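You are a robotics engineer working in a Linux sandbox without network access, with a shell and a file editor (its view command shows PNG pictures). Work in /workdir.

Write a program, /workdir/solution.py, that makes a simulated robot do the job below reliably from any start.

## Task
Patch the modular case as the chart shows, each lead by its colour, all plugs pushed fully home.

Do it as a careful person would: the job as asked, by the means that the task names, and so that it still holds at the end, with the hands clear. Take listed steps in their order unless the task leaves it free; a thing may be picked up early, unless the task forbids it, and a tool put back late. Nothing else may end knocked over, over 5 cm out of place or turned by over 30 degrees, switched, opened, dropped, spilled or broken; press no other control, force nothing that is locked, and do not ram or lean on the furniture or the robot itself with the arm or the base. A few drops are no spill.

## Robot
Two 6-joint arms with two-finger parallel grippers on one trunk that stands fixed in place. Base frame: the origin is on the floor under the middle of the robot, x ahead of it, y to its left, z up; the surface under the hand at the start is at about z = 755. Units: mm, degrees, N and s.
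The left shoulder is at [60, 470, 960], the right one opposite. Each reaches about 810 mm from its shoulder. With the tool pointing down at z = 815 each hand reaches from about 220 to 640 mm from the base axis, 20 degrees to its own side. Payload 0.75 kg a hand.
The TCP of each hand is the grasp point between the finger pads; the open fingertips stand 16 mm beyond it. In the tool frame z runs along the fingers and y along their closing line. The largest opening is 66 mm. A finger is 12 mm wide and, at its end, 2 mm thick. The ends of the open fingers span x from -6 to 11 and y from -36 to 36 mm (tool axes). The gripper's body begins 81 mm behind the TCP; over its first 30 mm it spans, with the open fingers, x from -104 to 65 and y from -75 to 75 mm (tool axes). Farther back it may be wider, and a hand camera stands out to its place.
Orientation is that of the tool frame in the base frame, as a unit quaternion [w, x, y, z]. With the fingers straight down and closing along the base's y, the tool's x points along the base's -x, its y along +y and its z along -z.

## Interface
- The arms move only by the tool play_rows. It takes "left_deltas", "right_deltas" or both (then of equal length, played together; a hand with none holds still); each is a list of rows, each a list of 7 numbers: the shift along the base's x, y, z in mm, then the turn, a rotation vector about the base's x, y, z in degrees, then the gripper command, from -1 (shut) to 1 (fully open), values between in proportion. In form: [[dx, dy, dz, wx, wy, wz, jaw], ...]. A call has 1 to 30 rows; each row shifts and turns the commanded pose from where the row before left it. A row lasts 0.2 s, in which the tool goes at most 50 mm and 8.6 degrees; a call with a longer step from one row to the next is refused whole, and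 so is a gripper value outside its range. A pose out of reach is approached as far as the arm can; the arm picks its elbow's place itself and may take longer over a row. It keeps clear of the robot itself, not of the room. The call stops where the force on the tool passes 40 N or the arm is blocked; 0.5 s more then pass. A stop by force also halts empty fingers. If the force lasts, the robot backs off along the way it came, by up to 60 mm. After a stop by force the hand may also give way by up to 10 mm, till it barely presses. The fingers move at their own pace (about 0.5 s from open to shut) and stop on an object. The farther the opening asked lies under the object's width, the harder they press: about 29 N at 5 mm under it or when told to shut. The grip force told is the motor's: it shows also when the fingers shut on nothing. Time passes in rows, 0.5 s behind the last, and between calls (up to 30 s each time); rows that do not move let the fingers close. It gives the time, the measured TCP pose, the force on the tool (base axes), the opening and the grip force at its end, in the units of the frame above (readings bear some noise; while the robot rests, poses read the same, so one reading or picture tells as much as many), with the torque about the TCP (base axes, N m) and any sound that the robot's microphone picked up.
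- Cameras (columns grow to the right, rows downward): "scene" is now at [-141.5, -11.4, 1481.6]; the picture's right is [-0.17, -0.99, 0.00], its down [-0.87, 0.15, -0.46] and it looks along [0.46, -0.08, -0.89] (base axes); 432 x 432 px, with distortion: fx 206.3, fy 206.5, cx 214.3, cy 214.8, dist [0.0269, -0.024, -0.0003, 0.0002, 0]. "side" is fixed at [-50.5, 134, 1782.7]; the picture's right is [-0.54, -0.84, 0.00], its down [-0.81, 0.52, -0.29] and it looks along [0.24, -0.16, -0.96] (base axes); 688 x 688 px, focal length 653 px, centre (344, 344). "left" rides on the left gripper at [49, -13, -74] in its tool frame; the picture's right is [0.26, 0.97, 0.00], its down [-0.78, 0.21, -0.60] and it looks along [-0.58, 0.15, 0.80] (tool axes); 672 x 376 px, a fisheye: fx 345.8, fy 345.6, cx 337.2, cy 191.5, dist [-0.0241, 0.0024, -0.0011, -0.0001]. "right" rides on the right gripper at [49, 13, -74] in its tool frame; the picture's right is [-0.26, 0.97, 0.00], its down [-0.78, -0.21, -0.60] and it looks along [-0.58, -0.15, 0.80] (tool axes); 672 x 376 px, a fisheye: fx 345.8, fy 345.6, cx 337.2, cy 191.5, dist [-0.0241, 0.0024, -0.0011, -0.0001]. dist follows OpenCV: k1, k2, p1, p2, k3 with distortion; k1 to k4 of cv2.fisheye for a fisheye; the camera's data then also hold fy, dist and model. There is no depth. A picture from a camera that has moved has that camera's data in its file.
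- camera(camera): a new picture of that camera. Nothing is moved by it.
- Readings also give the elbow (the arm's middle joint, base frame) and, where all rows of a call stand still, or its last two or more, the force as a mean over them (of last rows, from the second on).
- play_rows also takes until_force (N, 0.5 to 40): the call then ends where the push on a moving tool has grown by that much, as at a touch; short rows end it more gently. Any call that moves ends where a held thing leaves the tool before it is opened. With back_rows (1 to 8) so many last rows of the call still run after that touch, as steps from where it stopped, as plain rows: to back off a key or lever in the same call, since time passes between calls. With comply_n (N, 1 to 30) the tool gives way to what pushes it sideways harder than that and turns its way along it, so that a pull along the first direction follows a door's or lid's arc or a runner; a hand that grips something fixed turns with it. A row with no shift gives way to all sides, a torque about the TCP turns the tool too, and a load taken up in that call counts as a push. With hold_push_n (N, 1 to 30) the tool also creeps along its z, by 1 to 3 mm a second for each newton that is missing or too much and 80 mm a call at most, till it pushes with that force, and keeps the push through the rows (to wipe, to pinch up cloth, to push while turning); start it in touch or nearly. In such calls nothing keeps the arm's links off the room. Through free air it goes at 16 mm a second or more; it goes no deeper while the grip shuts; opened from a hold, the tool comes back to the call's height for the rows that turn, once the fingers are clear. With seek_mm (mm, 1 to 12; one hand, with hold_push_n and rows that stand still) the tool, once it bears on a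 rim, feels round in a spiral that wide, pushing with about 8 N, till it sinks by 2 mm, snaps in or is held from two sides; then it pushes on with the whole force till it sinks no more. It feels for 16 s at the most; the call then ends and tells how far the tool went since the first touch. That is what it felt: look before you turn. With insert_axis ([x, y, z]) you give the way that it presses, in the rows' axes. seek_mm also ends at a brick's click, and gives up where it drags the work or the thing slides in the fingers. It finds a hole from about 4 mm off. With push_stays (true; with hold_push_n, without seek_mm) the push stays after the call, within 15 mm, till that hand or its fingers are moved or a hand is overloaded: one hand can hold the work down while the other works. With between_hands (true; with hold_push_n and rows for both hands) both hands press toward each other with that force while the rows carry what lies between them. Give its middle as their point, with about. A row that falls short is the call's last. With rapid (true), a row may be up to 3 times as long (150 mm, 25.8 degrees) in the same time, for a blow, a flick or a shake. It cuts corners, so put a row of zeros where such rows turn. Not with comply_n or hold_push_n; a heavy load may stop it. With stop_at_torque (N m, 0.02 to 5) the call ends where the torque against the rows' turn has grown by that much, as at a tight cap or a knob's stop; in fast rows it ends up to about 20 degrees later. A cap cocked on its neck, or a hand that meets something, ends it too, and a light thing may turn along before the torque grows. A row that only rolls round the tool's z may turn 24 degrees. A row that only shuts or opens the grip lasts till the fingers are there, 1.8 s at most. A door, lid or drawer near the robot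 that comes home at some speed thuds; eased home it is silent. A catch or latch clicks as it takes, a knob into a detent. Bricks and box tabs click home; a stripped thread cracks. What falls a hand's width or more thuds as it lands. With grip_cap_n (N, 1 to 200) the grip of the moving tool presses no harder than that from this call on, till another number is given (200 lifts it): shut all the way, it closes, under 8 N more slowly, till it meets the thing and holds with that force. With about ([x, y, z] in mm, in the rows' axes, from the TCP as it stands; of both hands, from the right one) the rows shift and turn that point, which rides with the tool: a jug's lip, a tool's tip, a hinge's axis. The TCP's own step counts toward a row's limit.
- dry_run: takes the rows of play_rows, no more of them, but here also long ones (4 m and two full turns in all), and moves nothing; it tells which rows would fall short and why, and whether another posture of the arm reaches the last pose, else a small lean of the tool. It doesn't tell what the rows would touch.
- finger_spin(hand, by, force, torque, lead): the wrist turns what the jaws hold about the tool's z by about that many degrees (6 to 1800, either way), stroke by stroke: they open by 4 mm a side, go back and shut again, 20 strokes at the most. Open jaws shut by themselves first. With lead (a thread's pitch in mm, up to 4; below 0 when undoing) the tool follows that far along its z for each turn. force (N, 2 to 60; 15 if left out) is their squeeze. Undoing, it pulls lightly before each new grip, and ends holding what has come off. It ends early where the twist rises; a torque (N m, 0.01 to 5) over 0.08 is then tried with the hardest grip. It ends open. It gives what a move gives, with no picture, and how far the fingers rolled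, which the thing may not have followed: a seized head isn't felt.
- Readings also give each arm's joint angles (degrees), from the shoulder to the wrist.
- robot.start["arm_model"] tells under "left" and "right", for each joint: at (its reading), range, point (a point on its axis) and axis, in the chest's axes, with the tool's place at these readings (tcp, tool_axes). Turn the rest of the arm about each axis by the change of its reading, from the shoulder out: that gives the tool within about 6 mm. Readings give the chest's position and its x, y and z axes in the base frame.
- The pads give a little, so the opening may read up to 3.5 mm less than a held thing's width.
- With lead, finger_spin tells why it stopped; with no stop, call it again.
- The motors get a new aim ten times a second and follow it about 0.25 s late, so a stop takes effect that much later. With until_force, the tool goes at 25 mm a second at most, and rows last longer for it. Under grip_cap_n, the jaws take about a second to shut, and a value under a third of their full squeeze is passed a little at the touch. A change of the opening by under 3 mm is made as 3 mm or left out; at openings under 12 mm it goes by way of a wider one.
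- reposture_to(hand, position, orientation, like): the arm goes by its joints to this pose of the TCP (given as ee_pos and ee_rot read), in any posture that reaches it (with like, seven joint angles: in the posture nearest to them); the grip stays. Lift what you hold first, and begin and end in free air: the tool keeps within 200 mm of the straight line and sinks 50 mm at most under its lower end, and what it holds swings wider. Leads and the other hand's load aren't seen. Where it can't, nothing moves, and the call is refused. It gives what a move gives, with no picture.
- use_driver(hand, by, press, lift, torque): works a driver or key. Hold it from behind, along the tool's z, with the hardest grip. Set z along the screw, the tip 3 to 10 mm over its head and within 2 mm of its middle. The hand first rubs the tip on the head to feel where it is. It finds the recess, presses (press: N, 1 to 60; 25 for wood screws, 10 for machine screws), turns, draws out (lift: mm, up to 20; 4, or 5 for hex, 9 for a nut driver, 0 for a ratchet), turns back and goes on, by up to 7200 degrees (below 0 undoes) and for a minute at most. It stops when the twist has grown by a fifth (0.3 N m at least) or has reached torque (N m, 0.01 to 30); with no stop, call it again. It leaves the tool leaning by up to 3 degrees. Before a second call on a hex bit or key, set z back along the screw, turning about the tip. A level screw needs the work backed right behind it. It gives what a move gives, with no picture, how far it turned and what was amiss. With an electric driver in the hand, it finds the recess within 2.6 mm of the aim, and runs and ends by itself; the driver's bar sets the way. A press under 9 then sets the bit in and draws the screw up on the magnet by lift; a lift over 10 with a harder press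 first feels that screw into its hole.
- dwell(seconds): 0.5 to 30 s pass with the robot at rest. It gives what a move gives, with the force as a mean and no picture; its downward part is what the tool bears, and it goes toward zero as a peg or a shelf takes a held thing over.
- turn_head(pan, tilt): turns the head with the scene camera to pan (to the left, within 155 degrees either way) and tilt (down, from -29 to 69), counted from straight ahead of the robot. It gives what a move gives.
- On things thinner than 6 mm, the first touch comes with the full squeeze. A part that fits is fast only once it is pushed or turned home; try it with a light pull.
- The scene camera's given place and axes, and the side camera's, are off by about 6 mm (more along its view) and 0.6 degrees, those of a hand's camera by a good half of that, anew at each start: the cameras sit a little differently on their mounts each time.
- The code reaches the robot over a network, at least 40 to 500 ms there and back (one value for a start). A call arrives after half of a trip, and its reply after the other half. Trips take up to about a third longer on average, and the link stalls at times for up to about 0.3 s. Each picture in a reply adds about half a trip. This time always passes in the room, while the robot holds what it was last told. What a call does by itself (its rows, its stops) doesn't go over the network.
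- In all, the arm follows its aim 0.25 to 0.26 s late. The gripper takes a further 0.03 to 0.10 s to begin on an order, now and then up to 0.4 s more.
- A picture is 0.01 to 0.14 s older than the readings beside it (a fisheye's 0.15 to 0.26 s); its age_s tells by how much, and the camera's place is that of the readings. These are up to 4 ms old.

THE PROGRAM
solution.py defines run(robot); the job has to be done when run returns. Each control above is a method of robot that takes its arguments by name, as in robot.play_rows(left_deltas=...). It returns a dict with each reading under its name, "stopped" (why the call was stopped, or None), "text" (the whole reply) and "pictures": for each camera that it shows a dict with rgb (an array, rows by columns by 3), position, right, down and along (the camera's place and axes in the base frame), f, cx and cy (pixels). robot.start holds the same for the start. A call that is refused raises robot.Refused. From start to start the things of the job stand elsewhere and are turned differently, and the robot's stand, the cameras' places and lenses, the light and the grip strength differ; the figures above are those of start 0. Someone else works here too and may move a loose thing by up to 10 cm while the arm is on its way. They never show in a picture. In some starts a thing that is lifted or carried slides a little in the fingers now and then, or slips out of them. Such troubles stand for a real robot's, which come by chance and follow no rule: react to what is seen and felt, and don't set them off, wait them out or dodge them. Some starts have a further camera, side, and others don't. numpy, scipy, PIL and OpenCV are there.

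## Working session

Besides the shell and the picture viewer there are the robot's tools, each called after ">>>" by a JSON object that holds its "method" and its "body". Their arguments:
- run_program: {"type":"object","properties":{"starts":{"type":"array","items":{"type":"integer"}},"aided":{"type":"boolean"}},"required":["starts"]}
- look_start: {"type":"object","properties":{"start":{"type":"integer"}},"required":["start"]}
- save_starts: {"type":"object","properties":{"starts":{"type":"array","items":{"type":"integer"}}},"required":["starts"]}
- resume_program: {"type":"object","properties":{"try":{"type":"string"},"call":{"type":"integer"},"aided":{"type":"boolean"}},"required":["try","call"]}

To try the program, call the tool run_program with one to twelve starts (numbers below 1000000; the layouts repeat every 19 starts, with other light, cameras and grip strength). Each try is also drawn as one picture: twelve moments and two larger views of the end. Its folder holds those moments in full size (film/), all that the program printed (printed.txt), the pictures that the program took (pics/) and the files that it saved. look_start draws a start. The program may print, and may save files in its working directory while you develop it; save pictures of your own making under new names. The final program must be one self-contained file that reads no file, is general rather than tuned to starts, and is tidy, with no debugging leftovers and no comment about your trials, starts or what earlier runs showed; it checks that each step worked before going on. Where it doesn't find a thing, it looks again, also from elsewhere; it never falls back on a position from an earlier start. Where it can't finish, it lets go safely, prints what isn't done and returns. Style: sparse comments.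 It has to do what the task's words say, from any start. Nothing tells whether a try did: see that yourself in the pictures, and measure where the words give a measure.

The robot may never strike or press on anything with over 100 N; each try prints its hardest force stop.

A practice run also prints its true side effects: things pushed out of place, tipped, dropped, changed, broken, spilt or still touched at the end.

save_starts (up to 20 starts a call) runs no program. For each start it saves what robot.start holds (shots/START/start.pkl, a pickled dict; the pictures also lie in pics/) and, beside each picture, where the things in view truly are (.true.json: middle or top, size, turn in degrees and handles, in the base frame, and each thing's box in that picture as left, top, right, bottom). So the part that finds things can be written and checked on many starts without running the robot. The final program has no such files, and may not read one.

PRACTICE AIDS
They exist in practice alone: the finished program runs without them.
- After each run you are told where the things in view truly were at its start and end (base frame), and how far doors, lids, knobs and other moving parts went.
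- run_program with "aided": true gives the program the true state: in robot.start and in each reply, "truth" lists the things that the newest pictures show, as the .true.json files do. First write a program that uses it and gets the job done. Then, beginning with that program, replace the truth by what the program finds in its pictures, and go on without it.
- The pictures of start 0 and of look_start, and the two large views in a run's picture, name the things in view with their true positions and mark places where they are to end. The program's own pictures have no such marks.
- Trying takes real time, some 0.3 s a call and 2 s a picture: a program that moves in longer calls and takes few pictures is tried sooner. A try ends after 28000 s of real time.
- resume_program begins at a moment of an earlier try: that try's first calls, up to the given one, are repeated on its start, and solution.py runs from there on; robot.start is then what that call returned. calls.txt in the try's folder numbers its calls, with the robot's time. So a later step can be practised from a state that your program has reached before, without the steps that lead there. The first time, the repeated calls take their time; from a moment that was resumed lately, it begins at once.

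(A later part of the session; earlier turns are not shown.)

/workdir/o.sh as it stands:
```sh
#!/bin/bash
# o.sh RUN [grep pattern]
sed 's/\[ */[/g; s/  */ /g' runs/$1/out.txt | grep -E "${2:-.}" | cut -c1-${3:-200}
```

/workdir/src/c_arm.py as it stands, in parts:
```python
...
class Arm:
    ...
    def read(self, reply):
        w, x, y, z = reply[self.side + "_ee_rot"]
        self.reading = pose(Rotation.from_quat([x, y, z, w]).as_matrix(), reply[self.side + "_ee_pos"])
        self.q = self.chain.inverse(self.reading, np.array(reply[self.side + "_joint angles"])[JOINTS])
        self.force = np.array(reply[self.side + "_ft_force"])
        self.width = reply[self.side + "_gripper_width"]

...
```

>>> {"method": "run_program", "body": {"starts": [28,21,24,22,29,45,32], "aided": true}}

```text
start 28: the program ran to its end; ended at 1933 s after 1289 calls; force stops 0; side effects: tape blank was pushed out of place; tape demo was pushed out of place; battery was pushed out of place; mod blue a is still touched; picture: runs/024_start28/film.png
truly, at the start (base frame, mm): red modular lead middle [291.0, 331.0, 758.0]; red modular plug middle [258.0, 229.0, 762.0], turned 45.0 degrees; red modular plug middle [293.0, 223.0, 762.0], turned 163.0 degrees; white modular lead middle [287.0, -377.0, 758.0]; white modular plug middle [258.0, -273.0, 762.0], turned 152.0 degrees; white modular plug middle [294.0, -270.0, 762.0], turned 45.0 degrees; green modular lead middle [363.0, 306.0, 758.0]; green modular plug middle [344.0, 200.0, 762.0], turned 12.0 degrees; green modular plug middle [380.0, 199.0, 762.0], turned 166.0 degrees; blue modular lead middle [353.0, -422.0, 758.0]; blue modular plug middle [340.0, -315.0, 762.0], turned 162.0 degrees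; blue modular plug middle [376.0, -317.0, 762.0], turned 52.0 degrees; orange modular lead middle [434.0, 315.0, 758.0]; orange modular plug middle [416.0, 209.0, 762.0], turned 12.0 degrees; orange modular plug middle [452.0, 208.0, 762.0], turned 173.0 degrees; purple modular lead middle [434.0, -417.0, 758.0]
truly, at the end (base frame, mm): red modular lead middle [252.0, 48.0, 849.0]; red modular plug middle [310.0, 19.0, 812.0], turned -79.0 degrees; red modular plug middle [306.0, 99.0, 813.0], turned 138.0 degrees; white modular lead middle [336.0, 276.0, 766.0]; white modular plug middle [338.0, 331.0, 762.0], turned -65.0 degrees; white modular plug middle [311.0, 246.0, 762.0], turned 27.0 degrees; green modular lead middle [259.0, -1.0, 835.0]; green modular plug middle [315.0, -101.0, 812.0], turned -98.0 degrees; green modular plug middle [265.0, 97.0, 812.0], turned 148.0 degrees; blue modular lead middle [142.0, 26.0, 1083.0]; blue modular plug middle [118.0, 49.0, 1146.0], turned -165.0 degrees; blue modular plug middle [129.0, 23.0, 922.0], turned 110.0 degrees; orange modular lead middle [432.0, 321.0, 758.0]; orange modular plug middle [412.0, 215.0, 762.0], turned 78.0 degrees; orange modular plug middle [430.0, 219.0, 762.0], turned 137.0 degrees; purple modular lead middle [284.0, -237.0, 767.0]
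ch_all): j.attempt(step)
                                                    ~~~~~~~~~^^^^^^
  File "solution.py", line 1743, in attempt
    step()
    ~~~~^^
  File "solution.py", line 1738, in patch_all
    self.patch(colour)
    ~~~~~~~~~~^^^^^^^^
  File "solution.py", line 1710, in patch
    self.note("state", colour, keys)
    ~~~~~~~~~^^^^^^^^^^^^^^^^^^^^^^^
  File "solution.py", line 1809, in jnote
    if s.rig.robot.t>DEV.get('limit',1750): raise RuntimeError('dev time limit')
                                            ^^^^^^^^^^^^^^^^^^^^^^^^^^^^^^^^^^^^
RuntimeError: dev time limit
 sim 1932.5 wall 4080

start 21: the program ran to its end; ended at 1979 s after 1502 calls; force stops 5, the hardest at 43 N; side effects: tape demo was pushed out of place; mod chart is still touched; picture: runs/024_start21/film.png
truly, at the start (base frame, mm): red modular lead middle [344.0, 386.0, 758.0]; red modular plug middle [321.0, 281.0, 762.0], turned 50.0 degrees; red modular plug middle [357.0, 279.0, 762.0], turned 169.0 degrees; white modular lead middle [332.0, -373.0, 758.0]; white modular plug middle [303.0, -269.0, 762.0], turned 162.0 degrees; white modular plug middle [339.0, -266.0, 762.0], turned 33.0 degrees; green modular lead middle [411.0, 369.0, 758.0]; green modular plug middle [391.0, 262.0, 762.0], turned 11.0 degrees; green modular plug middle [427.0, 262.0, 762.0], turned 165.0 degrees; blue modular lead middle [410.0, -376.0, 758.0]; blue modular plug middle [377.0, -274.0, 762.0], turned 170.0 degrees; blue modular plug middle [412.0, -268.0, 762.0], turned 30.0 degrees; orange modular lead middle [484.0, 365.0, 758.0]; orange modular plug middle [466.0, 259.0, 762.0], turned 12.0 degrees; orange modular plug middle [502.0, 258.0,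 762.0], turned 173.0 degrees; purple modular lead middle [484.0, -367.0, 758.0]
truly, at the end (base frame, mm): red modular lead middle [303.0, -95.0, 778.0]; red modular plug middle [273.0, -90.0, 640.0], turned -142.0 degrees; red modular plug middle [334.0, -119.0, 822.0], turned -134.0 degrees; white modular lead middle [368.0, 90.0, 834.0]; white modular plug middle [324.0, 64.0, 812.0], turned -90.0 degrees; white modular plug middle [368.0, 26.0, 812.0], turned 58.0 degrees; green modular lead middle [378.0, 46.0, 830.0]; green modular plug middle [321.0, 144.0, 813.0], turned 159.0 degrees; green modular plug middle [372.0, -53.0, 812.0], turned 168.0 degrees; blue modular lead middle [332.0, -97.0, 889.0]; blue modular plug middle [330.0, -55.0, 813.0], turned -80.0 degrees; blue modular plug middle [376.0, -133.0, 812.0], turned 71.0 degrees; orange modular lead middle [374.0, -52.0, 845.0]; orange modular plug middle [334.0, -135.0, 812.0], turned -76.0 degrees; orange modular plug middle [326.0, 25.0, 812.0], turned 164.0 degrees; purple modular lead middle [377.0, 12.0, 835.0]
ch_all): j.attempt(step)
                                                    ~~~~~~~~~^^^^^^
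  File "solution.py", line 1743, in attempt
    step()
    ~~~~^^
  File "solution.py", line 1738, in patch_all
    self.patch(colour)
    ~~~~~~~~~~^^^^^^^^
  File "solution.py", line 1710, in patch
    self.note("state", colour, keys)
    ~~~~~~~~~^^^^^^^^^^^^^^^^^^^^^^^
  File "solution.py", line 1809, in jnote
    if s.rig.robot.t>DEV.get('limit',1750): raise RuntimeError('dev time limit')
                                            ^^^^^^^^^^^^^^^^^^^^^^^^^^^^^^^^^^^^
RuntimeError: dev time limit
 sim 1978.5 wall 5109

start 24: the program ran to its end; ended at 1971 s after 1127 calls; force stops 3, the hardest at 40 N; side effects: none; picture: runs/024_start24/film.png
truly, at the start (base frame, mm): red modular lead middle [387.0, 366.0, 758.0]; red modular plug middle [368.0, 260.0, 762.0], turned 53.0 degrees; red modular plug middle [404.0, 260.0, 762.0], turned 171.0 degrees; white modular lead middle [343.0, -363.0, 758.0]; white modular plug middle [358.0, -256.0, 762.0], turned -3.0 degrees; white modular plug middle [392.0, -267.0, 762.0], turned -1.0 degrees; green modular lead middle [460.0, 347.0, 758.0]; green modular plug middle [442.0, 240.0, 762.0], turned 11.0 degrees; green modular plug middle [478.0, 240.0, 762.0], turned 167.0 degrees; blue modular lead middle [452.0, -339.0, 758.0]; blue modular plug middle [436.0, -233.0, 762.0], turned 161.0 degrees; blue modular plug middle [472.0, -234.0, 762.0], turned 21.0 degrees; orange modular lead middle [534.0, 365.0, 758.0]; orange modular plug middle [516.0, 259.0, 762.0], turned 12.0 degrees; orange modular plug middle [552.0, 258.0, 762.0], turned 173.0 degrees; purple modular lead middle [534.0, -367.0, 758.0]
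truly, at the end (base frame, mm): red modular lead middle [380.0, 84.0, 840.0]; red modular plug middle [429.0, 140.0, 812.0], turned 137.0 degrees; red modular plug middle [429.0, 60.0, 812.0], turned -168.0 degrees; white modular lead middle [498.0, 394.0, 776.0]; white modular plug middle [465.0, 334.0, 763.0], turned 26.0 degrees; white modular plug middle [439.0, 371.0, 762.0], turned -8.0 degrees; green modular lead middle [421.0, 29.0, 857.0]; green modular plug middle [462.0, -125.0, 829.0], turned -20.0 degrees; green modular plug middle [387.0, 140.0, 813.0], turned 180.0 degrees; blue modular lead middle [452.0, -339.0, 758.0]; blue modular plug middle [436.0, -233.0, 762.0], turned 166.0 degrees; blue modular plug middle [472.0, -234.0, 762.0], turned 26.0 degrees; orange modular lead middle [538.0, 366.0, 758.0]; orange modular plug middle [516.0, 259.0, 762.0], turned 12.0 degrees; orange modular plug middle [563.0, 262.0, 762.0], turned 173.0 degrees; purple modular lead middle [545.0, -408.0, 758.0]
ch_all): j.attempt(step)
                                                    ~~~~~~~~~^^^^^^
  File "solution.py", line 1743, in attempt
    step()
    ~~~~^^
  File "solution.py", line 1738, in patch_all
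    self.patch(colour)
    ~~~~~~~~~~^^^^^^^^
  File "solution.py", line 1710, in patch
    self.note("state", colour, keys)
    ~~~~~~~~~^^^^^^^^^^^^^^^^^^^^^^^
  File "solution.py", line 1809, in jnote
    if s.rig.robot.t>DEV.get('limit',1750): raise RuntimeError('dev time limit')
                                            ^^^^^^^^^^^^^^^^^^^^^^^^^^^^^^^^^^^^
RuntimeError: dev time limit
 sim 1970.7 wall 4000

start 22: the program ran to its end; ended at 1921 s after 1576 calls; force stops 2, the hardest at 40 N; side effects: mod orange a is still touched; picture: runs/024_start22/film.png
truly, at the start (base frame, mm): red modular lead middle [330.0, 329.0, 758.0]; red modular plug middle [314.0, 222.0, 762.0], turned 54.0 degrees; red modular plug middle [350.0, 223.0, 762.0], turned 173.0 degrees; white modular lead middle [318.0, -441.0, 758.0]; white modular plug middle [317.0, -334.0, 762.0], turned 147.0 degrees; white modular plug middle [352.0, -339.0, 762.0], turned 18.0 degrees; green modular lead middle [422.0, 334.0, 758.0]; green modular plug middle [395.0, 229.0, 762.0], turned 8.0 degrees; green modular plug middle [431.0, 226.0, 762.0], turned 161.0 degrees; blue modular lead middle [401.0, -437.0, 758.0]; blue modular plug middle [390.0, -330.0, 762.0], turned 159.0 degrees; blue modular plug middle [426.0, -333.0, 762.0], turned 19.0 degrees; orange modular lead middle [484.0, 315.0, 758.0]; orange modular plug middle [466.0, 209.0, 762.0], turned 12.0 degrees; orange modular plug middle [502.0, 208.0, 762.0], turned 173.0 degrees; purple modular lead middle [484.0, -417.0, 758.0]
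truly, at the end (base frame, mm): red modular lead middle [405.0, 62.0, 881.0]; red modular plug middle [360.0, 23.0, 813.0], turned -11.0 degrees; red modular plug middle [355.0, 103.0, 812.0], turned -68.0 degrees; white modular lead middle [374.0, 43.0, 880.0]; white modular plug middle [363.0, -17.0, 812.0], turned 53.0 degrees; white modular plug middle [318.0, 20.0, 812.0], turned 0.0 degrees; green modular lead middle [421.0, 262.0, 763.0]; green modular plug middle [382.0, 248.0, 763.0], turned -178.0 degrees; green modular plug middle [389.0, 345.0, 762.0], turned 166.0 degrees; blue modular lead middle [396.0, -110.0, 868.0]; blue modular plug middle [374.0, -176.0, 812.0], turned 69.0 degrees; blue modular plug middle [327.0, -99.0, 812.0], turned -39.0 degrees; orange modular lead middle [178.0, -33.0, 1065.0]; orange modular plug middle [136.0, -41.0, 1129.0], turned -165.0 degrees; orange modular plug middle [164.0, -42.0, 909.0], turned -40.0 degrees; purple modular lead middle [380.0, -28.0, 871.0]
ch_all): j.attempt(step)
                                                    ~~~~~~~~~^^^^^^
  File "solution.py", line 1743, in attempt
    step()
    ~~~~^^
  File "solution.py", line 1738, in patch_all
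    self.patch(colour)
    ~~~~~~~~~~^^^^^^^^
  File "solution.py", line 1710, in patch
    self.note("state", colour, keys)
    ~~~~~~~~~^^^^^^^^^^^^^^^^^^^^^^^
  File "solution.py", line 1809, in jnote
    if s.rig.robot.t>DEV.get('limit',1750): raise RuntimeError('dev time limit')
                                            ^^^^^^^^^^^^^^^^^^^^^^^^^^^^^^^^^^^^
RuntimeError: dev time limit
 sim 1920.8 wall 5125

start 29: the program ran to its end; ended at 1906 s after 1287 calls; force stops 0; side effects: mod orange a on the floor; picture: runs/024_start29/film.png
truly, at the start (base frame, mm): red modular lead middle [452.0, 293.0, 758.0]; red modular plug middle [412.0, 193.0, 762.0], turned 32.0 degrees; red modular plug middle [447.0, 185.0, 762.0], turned 160.0 degrees; white modular lead middle [434.0, -397.0, 758.0]; white modular plug middle [410.0, -292.0, 762.0], turned 127.0 degrees; white modular plug middle [446.0, -291.0, 762.0], turned 8.0 degrees; green modular lead middle [508.0, 315.0, 758.0]; green modular plug middle [488.0, 209.0, 762.0], turned 11.0 degrees; green modular plug middle [524.0, 208.0, 762.0], turned 165.0 degrees; blue modular lead middle [505.0, -437.0, 758.0]; blue modular plug middle [487.0, -335.0, 762.0], turned 7.0 degrees; blue modular plug middle [524.0, -327.0, 762.0], turned 161.0 degrees; orange modular lead middle [584.0, 315.0, 758.0]; orange modular plug middle [566.0, 209.0, 762.0], turned 12.0 degrees; orange modular plug middle [602.0, 208.0, 762.0], turned 173.0 degrees; purple modular lead middle [584.0, -417.0, 758.0]
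truly, at the end (base frame, mm): red modular lead middle [541.0, -303.0, 766.0]; red modular plug middle [502.0, -301.0, 762.0], turned -118.0 degrees; red modular plug middle [484.0, -389.0, 762.0], turned -89.0 degrees; white modular lead middle [471.0, 11.0, 850.0]; white modular plug middle [455.0, -43.0, 812.0], turned 42.0 degrees; white modular plug middle [409.0, -8.0, 813.0], turned -7.0 degrees; green modular lead middle [471.0, -15.0, 858.0]; green modular plug middle [400.0, 72.0, 813.0], turned 170.0 degrees; green modular plug middle [463.0, -122.0, 812.0], turned -152.0 degrees; blue modular lead middle [492.0, -136.0, 866.0]; blue modular plug middle [472.0, -202.0, 812.0], turned 66.0 degrees; blue modular plug middle [421.0, -127.0, 812.0], turned -57.0 degrees; orange modular lead middle [307.0, 52.0, 25.0]; orange modular plug middle [336.0, -24.0, 11.0], turned -64.0 degrees; orange modular plug middle [205.0, -34.0, 56.0], turned -170.0 degrees; purple modular lead middle [471.0, -56.0, 868.0]
ch_all): j.attempt(step)
                                                    ~~~~~~~~~^^^^^^
  File "solution.py", line 1743, in attempt
    step()
    ~~~~^^
  File "solution.py", line 1738, in patch_all
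    self.patch(colour)
    ~~~~~~~~~~^^^^^^^^
  File "solution.py", line 1710, in patch
    self.note("state", colour, keys)
    ~~~~~~~~~^^^^^^^^^^^^^^^^^^^^^^^
  File "solution.py", line 1809, in jnote
    if s.rig.robot.t>DEV.get('limit',1750): raise RuntimeError('dev time limit')
                                            ^^^^^^^^^^^^^^^^^^^^^^^^^^^^^^^^^^^^
RuntimeError: dev time limit
 sim 1905.6 wall 5855

start 45: the program ran to its end; ended at 1358 s after 915 calls; force stops 0; side effects: none; picture: runs/024_start45/film.png
truly, at the start (base frame, mm): red modular lead middle [274.0, 157.0, 758.0]; red modular plug middle [261.0, 50.0, 762.0], turned 148.0 degrees; red modular plug middle [297.0, 52.0, 762.0], turned 174.0 degrees; white modular lead middle [277.0, -555.0, 758.0]; white modular plug middle [272.0, -448.0, 762.0], turned 149.0 degrees; white modular plug middle [308.0, -452.0, 762.0], turned 20.0 degrees; green modular lead middle [360.0, 156.0, 758.0]; green modular plug middle [340.0, 50.0, 762.0], turned 11.0 degrees; green modular plug middle [376.0, 49.0, 762.0], turned 166.0 degrees; blue modular lead middle [360.0, -546.0, 758.0]; blue modular plug middle [342.0, -440.0, 762.0], turned 165.0 degrees; blue modular plug middle [378.0, -440.0, 762.0], turned 18.0 degrees; orange modular lead middle [434.0, 165.0, 758.0]; orange modular plug middle [416.0, 59.0, 762.0], turned 12.0 degrees; orange modular plug middle [452.0, 58.0, 762.0], turned 173.0 degrees; purple modular lead middle [434.0, -567.0, 758.0]
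truly, at the end (base frame, mm): red modular lead middle [313.0, -134.0, 879.0]; red modular plug middle [327.0, -150.0, 812.0], turned -50.0 degrees; red modular plug middle [327.0, -71.0, 812.0], turned 138.0 degrees; white modular lead middle [337.0, -129.0, 875.0]; white modular plug middle [285.0, -150.0, 812.0], turned -113.0 degrees; white modular plug middle [327.0, -191.0, 812.0], turned 53.0 degrees; green modular lead middle [286.0, -180.0, 860.0]; green modular plug middle [326.0, -271.0, 813.0], turned -36.0 degrees; green modular plug middle [285.0, -70.0, 812.0], turned 139.0 degrees; blue modular lead middle [301.0, -299.0, 912.0]; blue modular plug middle [284.0, -270.0, 813.0], turned -178.0 degrees; blue modular plug middle [326.0, -351.0, 813.0], turned 69.0 degrees; orange modular lead middle [271.0, -276.0, 902.0]; orange modular plug middle [284.0, -350.0, 813.0], turned -48.0 degrees; orange modular plug middle [285.0, -190.0, 812.0], turned 96.0 degrees; purple modular lead middle [335.0, -203.0, 868.0]
ok sim 1357.6 wall 4214

start 32: the program ran to its end; ended at 1146 s after 886 calls; force stops 1, the hardest at 40 N; side effects: none; picture: runs/024_start32/film.png
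truly, at the start (base frame, mm): red modular lead middle [326.0, 296.0, 758.0]; red modular plug middle [319.0, 188.0, 762.0], turned 59.0 degrees; red modular plug middle [355.0, 192.0, 762.0], turned 177.0 degrees; white modular lead middle [338.0, -476.0, 758.0]; white modular plug middle [311.0, -372.0, 762.0], turned 151.0 degrees; white modular plug middle [347.0, -369.0, 762.0], turned 44.0 degrees; green modular lead middle [410.0, 247.0, 758.0]; green modular plug middle [392.0, 140.0, 762.0], turned 11.0 degrees; green modular plug middle [428.0, 140.0, 762.0], turned 167.0 degrees; blue modular lead middle [404.0, -453.0, 758.0]; blue modular plug middle [391.0, -346.0, 762.0], turned 162.0 degrees; blue modular plug middle [427.0, -348.0, 762.0], turned 52.0 degrees; orange modular lead middle [484.0, 265.0, 758.0]; orange modular plug middle [466.0, 159.0, 762.0], turned 12.0 degrees; orange modular plug middle [502.0, 158.0, 762.0], turned 173.0 degrees; purple modular lead middle [484.0, -467.0, 758.0]
truly, at the end (base frame, mm): red modular lead middle [347.0, -8.0, 909.0]; red modular plug middle [365.0, -45.0, 812.0], turned -62.0 degrees; red modular plug middle [362.0, 35.0, 815.0], turned 120.0 degrees; white modular lead middle [372.0, -49.0, 888.0]; white modular plug middle [323.0, -47.0, 812.0], turned -108.0 degrees; white modular plug middle [367.0, -85.0, 813.0], turned 47.0 degrees; green modular lead middle [338.0, -70.0, 872.0]; green modular plug middle [371.0, -165.0, 813.0], turned -19.0 degrees; green modular plug middle [320.0, 33.0, 813.0], turned 138.0 degrees; blue modular lead middle [400.0, -183.0, 868.0]; blue modular plug middle [375.0, -245.0, 812.0], turned 40.0 degrees; blue modular plug middle [329.0, -167.0, 812.0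], turned -18.0 degrees; orange modular lead middle [320.0, -174.0, 904.0]; orange modular plug middle [333.0, -247.0, 812.0], turned 3.0 degrees; orange modular plug middle [325.0, -87.0, 813.0], turned 93.0 degrees; purple modular lead middle [362.0, -98.0, 882.0]
ok sim 1145.8 wall 3537
```

```bash
cd /workdir; sed 's/\[ */[/g; s/  */ /g' runs/024_start32/out.txt | awk '/insert left \(1, 0\)/,/done red/' | grep -v "held\|panel" | cut -c1-150;  ./o.sh 024_start32 "review|UNDONE|lead:"; cat > t38.py <<'E'
import re,glob
for f in sorted(glob.glob('runs/02[234]_start*/out.txt')):
    s=open(f).read(); print(f[5:18],'snaps',len(re.findall(r">>#\d+ \['heard: snap",s)),'other',set(re.findall(r"heard: ([^'\n]*)'",s))-{'snap'})
E
python3 t38.py
```

```text
#154 t=214 p37 insert left (1, 0) -50 20.0 True
#172 t=234 p40 push 9 2 [-0.3 0.7 -10.2] [2.1 0.1 5.5] 
#173 t=236 p40 push 13 2 [-0.4 0.5 -12.5] [6.1 -5. 9.1] 
#175 t=237 p41 entered [-0.3 0.4 -12.7]
#176 t=239 p41 push 16 5 [0.1 -0. -16.2] [3.7 -2.9 10.1] 
#177 t=240 p41 push 19 5 [-0.1 -0.1 -18.1] [-3.6 5. 10.3] 
#178 t=241 p41 push 21 8 [0.7 -0.6 -20.2] [0.2 0.8 16.9] 
#179 t=242 p41 push 23 8 [0.9 -1. -21.3] [1.6 0.5 18. ] 
#180 t=243 p41 push 24 11 [0.5 -0.5 -21.6] [-2.2 7.3 17.4] 
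#181 t=244 p41 push 22 0 [0.3 -0.2 -21.6] [0.3 1.1 2.5] 
#185 t=248 p42 standing [0.63 c=[362.5 36.3 829.4] ax=[-0.0, -0.0, -1.0]] | T z=822 err=[1.4 1.3 -2.6] tilt 0.3/1 [0.2 -0.6 -21.7]
#189 t=254 p42 neck 6.0 [1.6 -0.9 0.5 -0.1 -0.2 0.1]
#190 t=255 p42 push 21 8 [2.1 -2.1 -19.4] [3.3 -6.1 17.3] 
#191 t=256 p42 push 22 11 [1.9 -1.9 -19.5] [0.7 0. 18. ] 
#192 t=257 p42 push 23 14 [1.9 -1.9 -19.6] [3.1 -5.2 22. ] 
#193 t=258 p42 push 23 17 [1.7 -1.3 -20. ] [3.4 -3.4 23.7] 
#194 t=259 p42 push 23 20 [1.7 -1.2 -20.1] [4.6 -6.3 27.9] 
#195 t=260 p42 push 23 23 [1.7 -1.4 -21.5] [5.9 -9.6 31.7] 
#196 t=262 p42 push 25 26 [0.8 -0.4 -25.4] [6.5 -10.7 34.4] 
#197 t=263 p42 push 28 26 [0.6 0.1 -26.5] [-0.4 -1.7 32.6] 
 >>#198 ['stopped in row 2 (left hand): the force on the tool passed its limit at 40 N (the readings are from after the stop); the commanded pose is n
#202 t=268 p43 standing [0.65 c=[362.6 36.5 822.3] ax=[-0.01, -0.0, -1.0]] | T z=815 err=[0.5 1.5 -2.7] tilt 0.5/1 [0.2 -0.5 -28.7]
#204 t=273 p43 done red [('red', [8, 90, 106], 166)] [[-1, -3, 812], [0, -2, 815]]
#886 t=1146 p170 review F0:0.59/31 F1:0.60/31 F2:0.52/32 F3:0.61/28 F5:0.60/31 F7:0.62/32 B0:0.53/28 B2:0.66/30 B3:0.47/32 B5:0.57/30 B6:0.62/31 B7:0.61/31
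UNDONE []
022_start0/ou snaps 12 other set()
022_start107/ snaps 12 other set()
022_start27/o snaps 12 other set()
022_start3/ou snaps 12 other set()
022_start48/o snaps 12 other set()
022_start7/ou snaps 10 other {'thud', 'pop'}
023_start20/o snaps 12 other set()
023_start23/o snaps 12 other set()
023_start26/o snaps 12 other set()
023_start30/o snaps 12 other set()
023_start33/o snaps 12 other set()
023_start35/o snaps 12 other set()
023_start36/o snaps 12 other set()
023_start46/o snaps 12 other set()
024_start21/o snaps 11 other {'pop'}
024_start22/o snaps 9 other {'pop'}
024_start24/o snaps 3 other {'thud'}
024_start28/o snaps 4 other {'thud'}
024_start29/o snaps 9 other {'thud', 'pop', 'thud, thud, thud'}
024_start32/o snaps 11 other set()
024_start45/o snaps 12 other set()
```

```bash
cd /workdir && for s in 28 21 24; do echo == $s; ./o.sh 024_start$s "FAULT|lead:|patch_all|state|>>.*(stop|thud|pop)" 110 | sed -E 's/ p[0-9]+ state//; s/ t=[0-9]+//' | awk '{printf "%s; ", $0} END{print ""}' | sed -E "s/the force on the tool passed its limit[^;]*//g; s/ lead://g; s/, /,/g; s/'//g" | cut -c1-2300; done
```

```text
== 28
#65 red [] []; #81 red [l] []; #81 FAULT lifted red left; red the held thing left the tool; #83 red [l] []; #112 red [l] []; #147 red [l,r] []; #179 red [r] [(1,0)]; #224 white [] []; #240 white [r] []; #273 white [r,l] []; #273 FAULT met white right; white the held thing left the tool; #275 white [r,l] []; white the hanging plug was not seen at rest; #307 white [l] []; white the hanging plug was not seen at rest; #339 white [l] []; white the hanging plug was not seen at rest; #371 white [l] []; white the hanging plug was not seen at rest; #403 white [l] []; white the hanging plug was not seen at rest; #435 white [l] []; white the hanging plug was not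 seen at rest; #467 white [l] []; white the hanging plug was not seen at rest; #510 green [] []; #526 green [l] []; #557 green [l,r] []; #600 green [l] [(1,5)]; #646 purple [] []; #663 purple [r] []; #669 FAULT pivoted purple right;  >>#670 [heard: thud]; purple the held thing left the tool; #671 purple [r] []; purple the lead was not found where a hand can take it; #738 purple [] []; purple the lead was not found where a hand can take it; #804 purple [] []; purple the lead was not found where a hand can take it; #870 purple [] []; purple the lead was not found where a hand can take it; #936 purple [] []; purple the lead was not found where a hand can take it; #1002 purple [] []; purple the lead was not found where a hand can take it; #1068 purple [] []; purple the lead was not found where a hand can take it; #1142 blue [] []; #1158 blue [r] []; #1194 blue [r,l] []; blue the pin did not go into its jack; #1213 blue [r,l] []; blue a plug sat badly in the fingers; #1225 blue [l] []; blue the hanging plug was not seen at rest; #1257 blue [l] []; blue the hanging plug was not seen at rest;  File "solution.py",line 1738,in patch_all;  self.note("state",colour,keys); 
== 21
#65 red [] []; #81 red [l] []; #116 red [l,r] []; #118 FAULT over1 red left; red the held thing left the tool; #120 red [l,r] []; red the hanging plug was not seen at rest; #153 red [r] []; red the hanging plug was not seen at rest; #185 red [r] []; red the hanging plug was not seen at rest; #217 red [r] []; red the hanging plug was not seen at rest; #249 red [r] []; red the hanging plug was not seen at rest; #281 red [r] []; red the hanging plug was not seen at rest; #313 red [r] []; red the hanging plug was not seen at rest; #356 white [] []; #372 white [r] []; #409 white [r,l] []; #439 white [l] [(1,3)];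 #503 green [] []; #519 green [l] []; #558 green [l,r] []; #602 green [r] [(0,0)]; #602 FAULT waiting green right; green the held thing left the tool; #604 green [r] [(0,0)];  >>#627 [stopped in row 6 (left hand): ; green the robot stopped in row 6 (left hand): ; #627 green [l] [];  >>#628 [heard: pop]; #667 green [l,r] []; #712 green [l] [(1,5)]; #760 purple [] []; #776 purple [r] []; #809 purple [r,l] []; #852 purple [r] [(0,1)]; #898 blue [] []; #914 blue [r] []; #945 blue [r,l] []; #978 blue [l] [(1,7)]; #1013 orange [] []; #1029 orange [l] []; #1061 orange [l,r] []; #1106 orange [r] [(0,3)]; #1173 red [] []; red the plug is no longer where it was seen; #1228 red [] [];  >>#1298 [stopped in row 1 (right hand): ; red the robot stopped in row 1 (right hand): ; #1298 red [] [];  >>#1370 [stopped in row 1 (right hand): ; red the robot stopped in row 1 (right hand): ; #1370 red [] [];  >>#1437 [stopped in row 1 (right hand): ; red the robot stopped in row 1 (right hand): ; #1437 red [] [];  >>#1502 [stopped in row 1 (right hand): ; red the robot stopped in row 1 (right hand): ;  File "solution.py",line 1738,in patch_all;  self.note("state",colour,keys); 
== 24
#62 red [] []; #79 red [l] []; #114 red [l,r] [];  >>#153 [stopped in row 2 (left hand): ; #175 red [r] [(1,0)]; #226 white [] []; #242 white [r] []; #252 FAULT hung white right;  >>#253 [heard: thud]; white the held thing left the tool; #254 white [r] []; #308 white [l] []; white the hanging plug was not seen at rest; #343 white [l] []; white the hanging plug was lost from sight; #364 white [l] []; white the hanging plug was not seen at rest; #396 white [l] []; white the hanging plug was lost from sight; #417 white [l] []; white the hanging plug was lost from sight; #438 white [l] []; white the hanging plug was lost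 from sight; #463 white [l] []; white the hanging plug was not seen at rest; #506 green [] []; #522 green [l] []; #556 green [l,r] []; #590 green [r] [(0,0)]; green the panel is not seen where it was; #601 green [r] [(0,0)];  >>#625 [stopped in row 1 (right hand): ; green the robot stopped in row 1 (right hand): ; #625 green [r] [(0,0)]; green the pin did not go into its jack; #655 green [r] [(0,0)];  >>#682 [stopped in row 6 (right hand): ; green the robot stopped in row 6 (right hand): ; #682 green [r] [(0,0)]; green no jack is within reach; #691 green [r] [(0,0)]; green no jack is within reach; #699 green [r] [(0,0)]; green no jack is within reach; #707 green [r] [(0,0)]; green no jack is within reach; #724 purple [] []; purple the plug is no longer where it was seen; #730 purple [] []; purple the lead was not found where a hand can take it; #797 purple [] []; purple the lead was not found where a hand can take it; #863 purple [] []; purple the lead was not found where a hand can take it; #929 purple [] []; purple the lead was not found where a hand can take it; #995 purple [] []; purple the lead was not found where a hand can take it; #1061 purple [] []; purple the lead was not found where a hand can take it;  File "solution.py",line 1738,in patch_all;  self.note("state",colour,keys); 
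```

```bash
cd /workdir && ls && wc -l src/*.py && cat mk.sh && cat src/z_run.py
```

```text
an2.py
ba0.pkl
ba0.py
cal.pkl
cl.py
dev.py
dev2.py
devlib.py
e1.py
e10.py
e11.py
e12.py
e13.py
e14.py
e15.py
e16.py
e17.py
e18.py
e19.py
e2.py
e3.py
e4.py
e5.py
e6.py
e7.py
e8.py
e9.py
geo.py
held.py
mk.sh
mont.py
o.sh
pics
plot.py
runs
sh.py
shots
solution.py
src
src_016
src_022
start0
t1.py
t10.py
t11.py
t12.py
t13.py
t14.py
t15.py
t16.py
t17.py
t18.py
t19.py
t2.py
t20.py
t21.py
t22.py
t23.py
t24.py
t25.py
t26.py
t27.py
t28.py
t29.py
t3.py
t30.py
t31.py
t32.py
t33.py
t34.py
t35.py
t36.py
t37.py
t38.py
t4.py
t5.py
t6.py
t7.py
t8.py
t9.py
tl.py
v
  186 src/a_base.py
  186 src/b_panel.py
  281 src/c_arm.py
  233 src/d_plug.py
   55 src/e_chart.py
   73 src/f_site.py
  743 src/g_job.py
    4 src/z_run.py
 1761 total
#!/bin/bash
cat src/[a-y]_*.py "$@" > solution.py


def run(robot):
    print(Job(robot).work())
```

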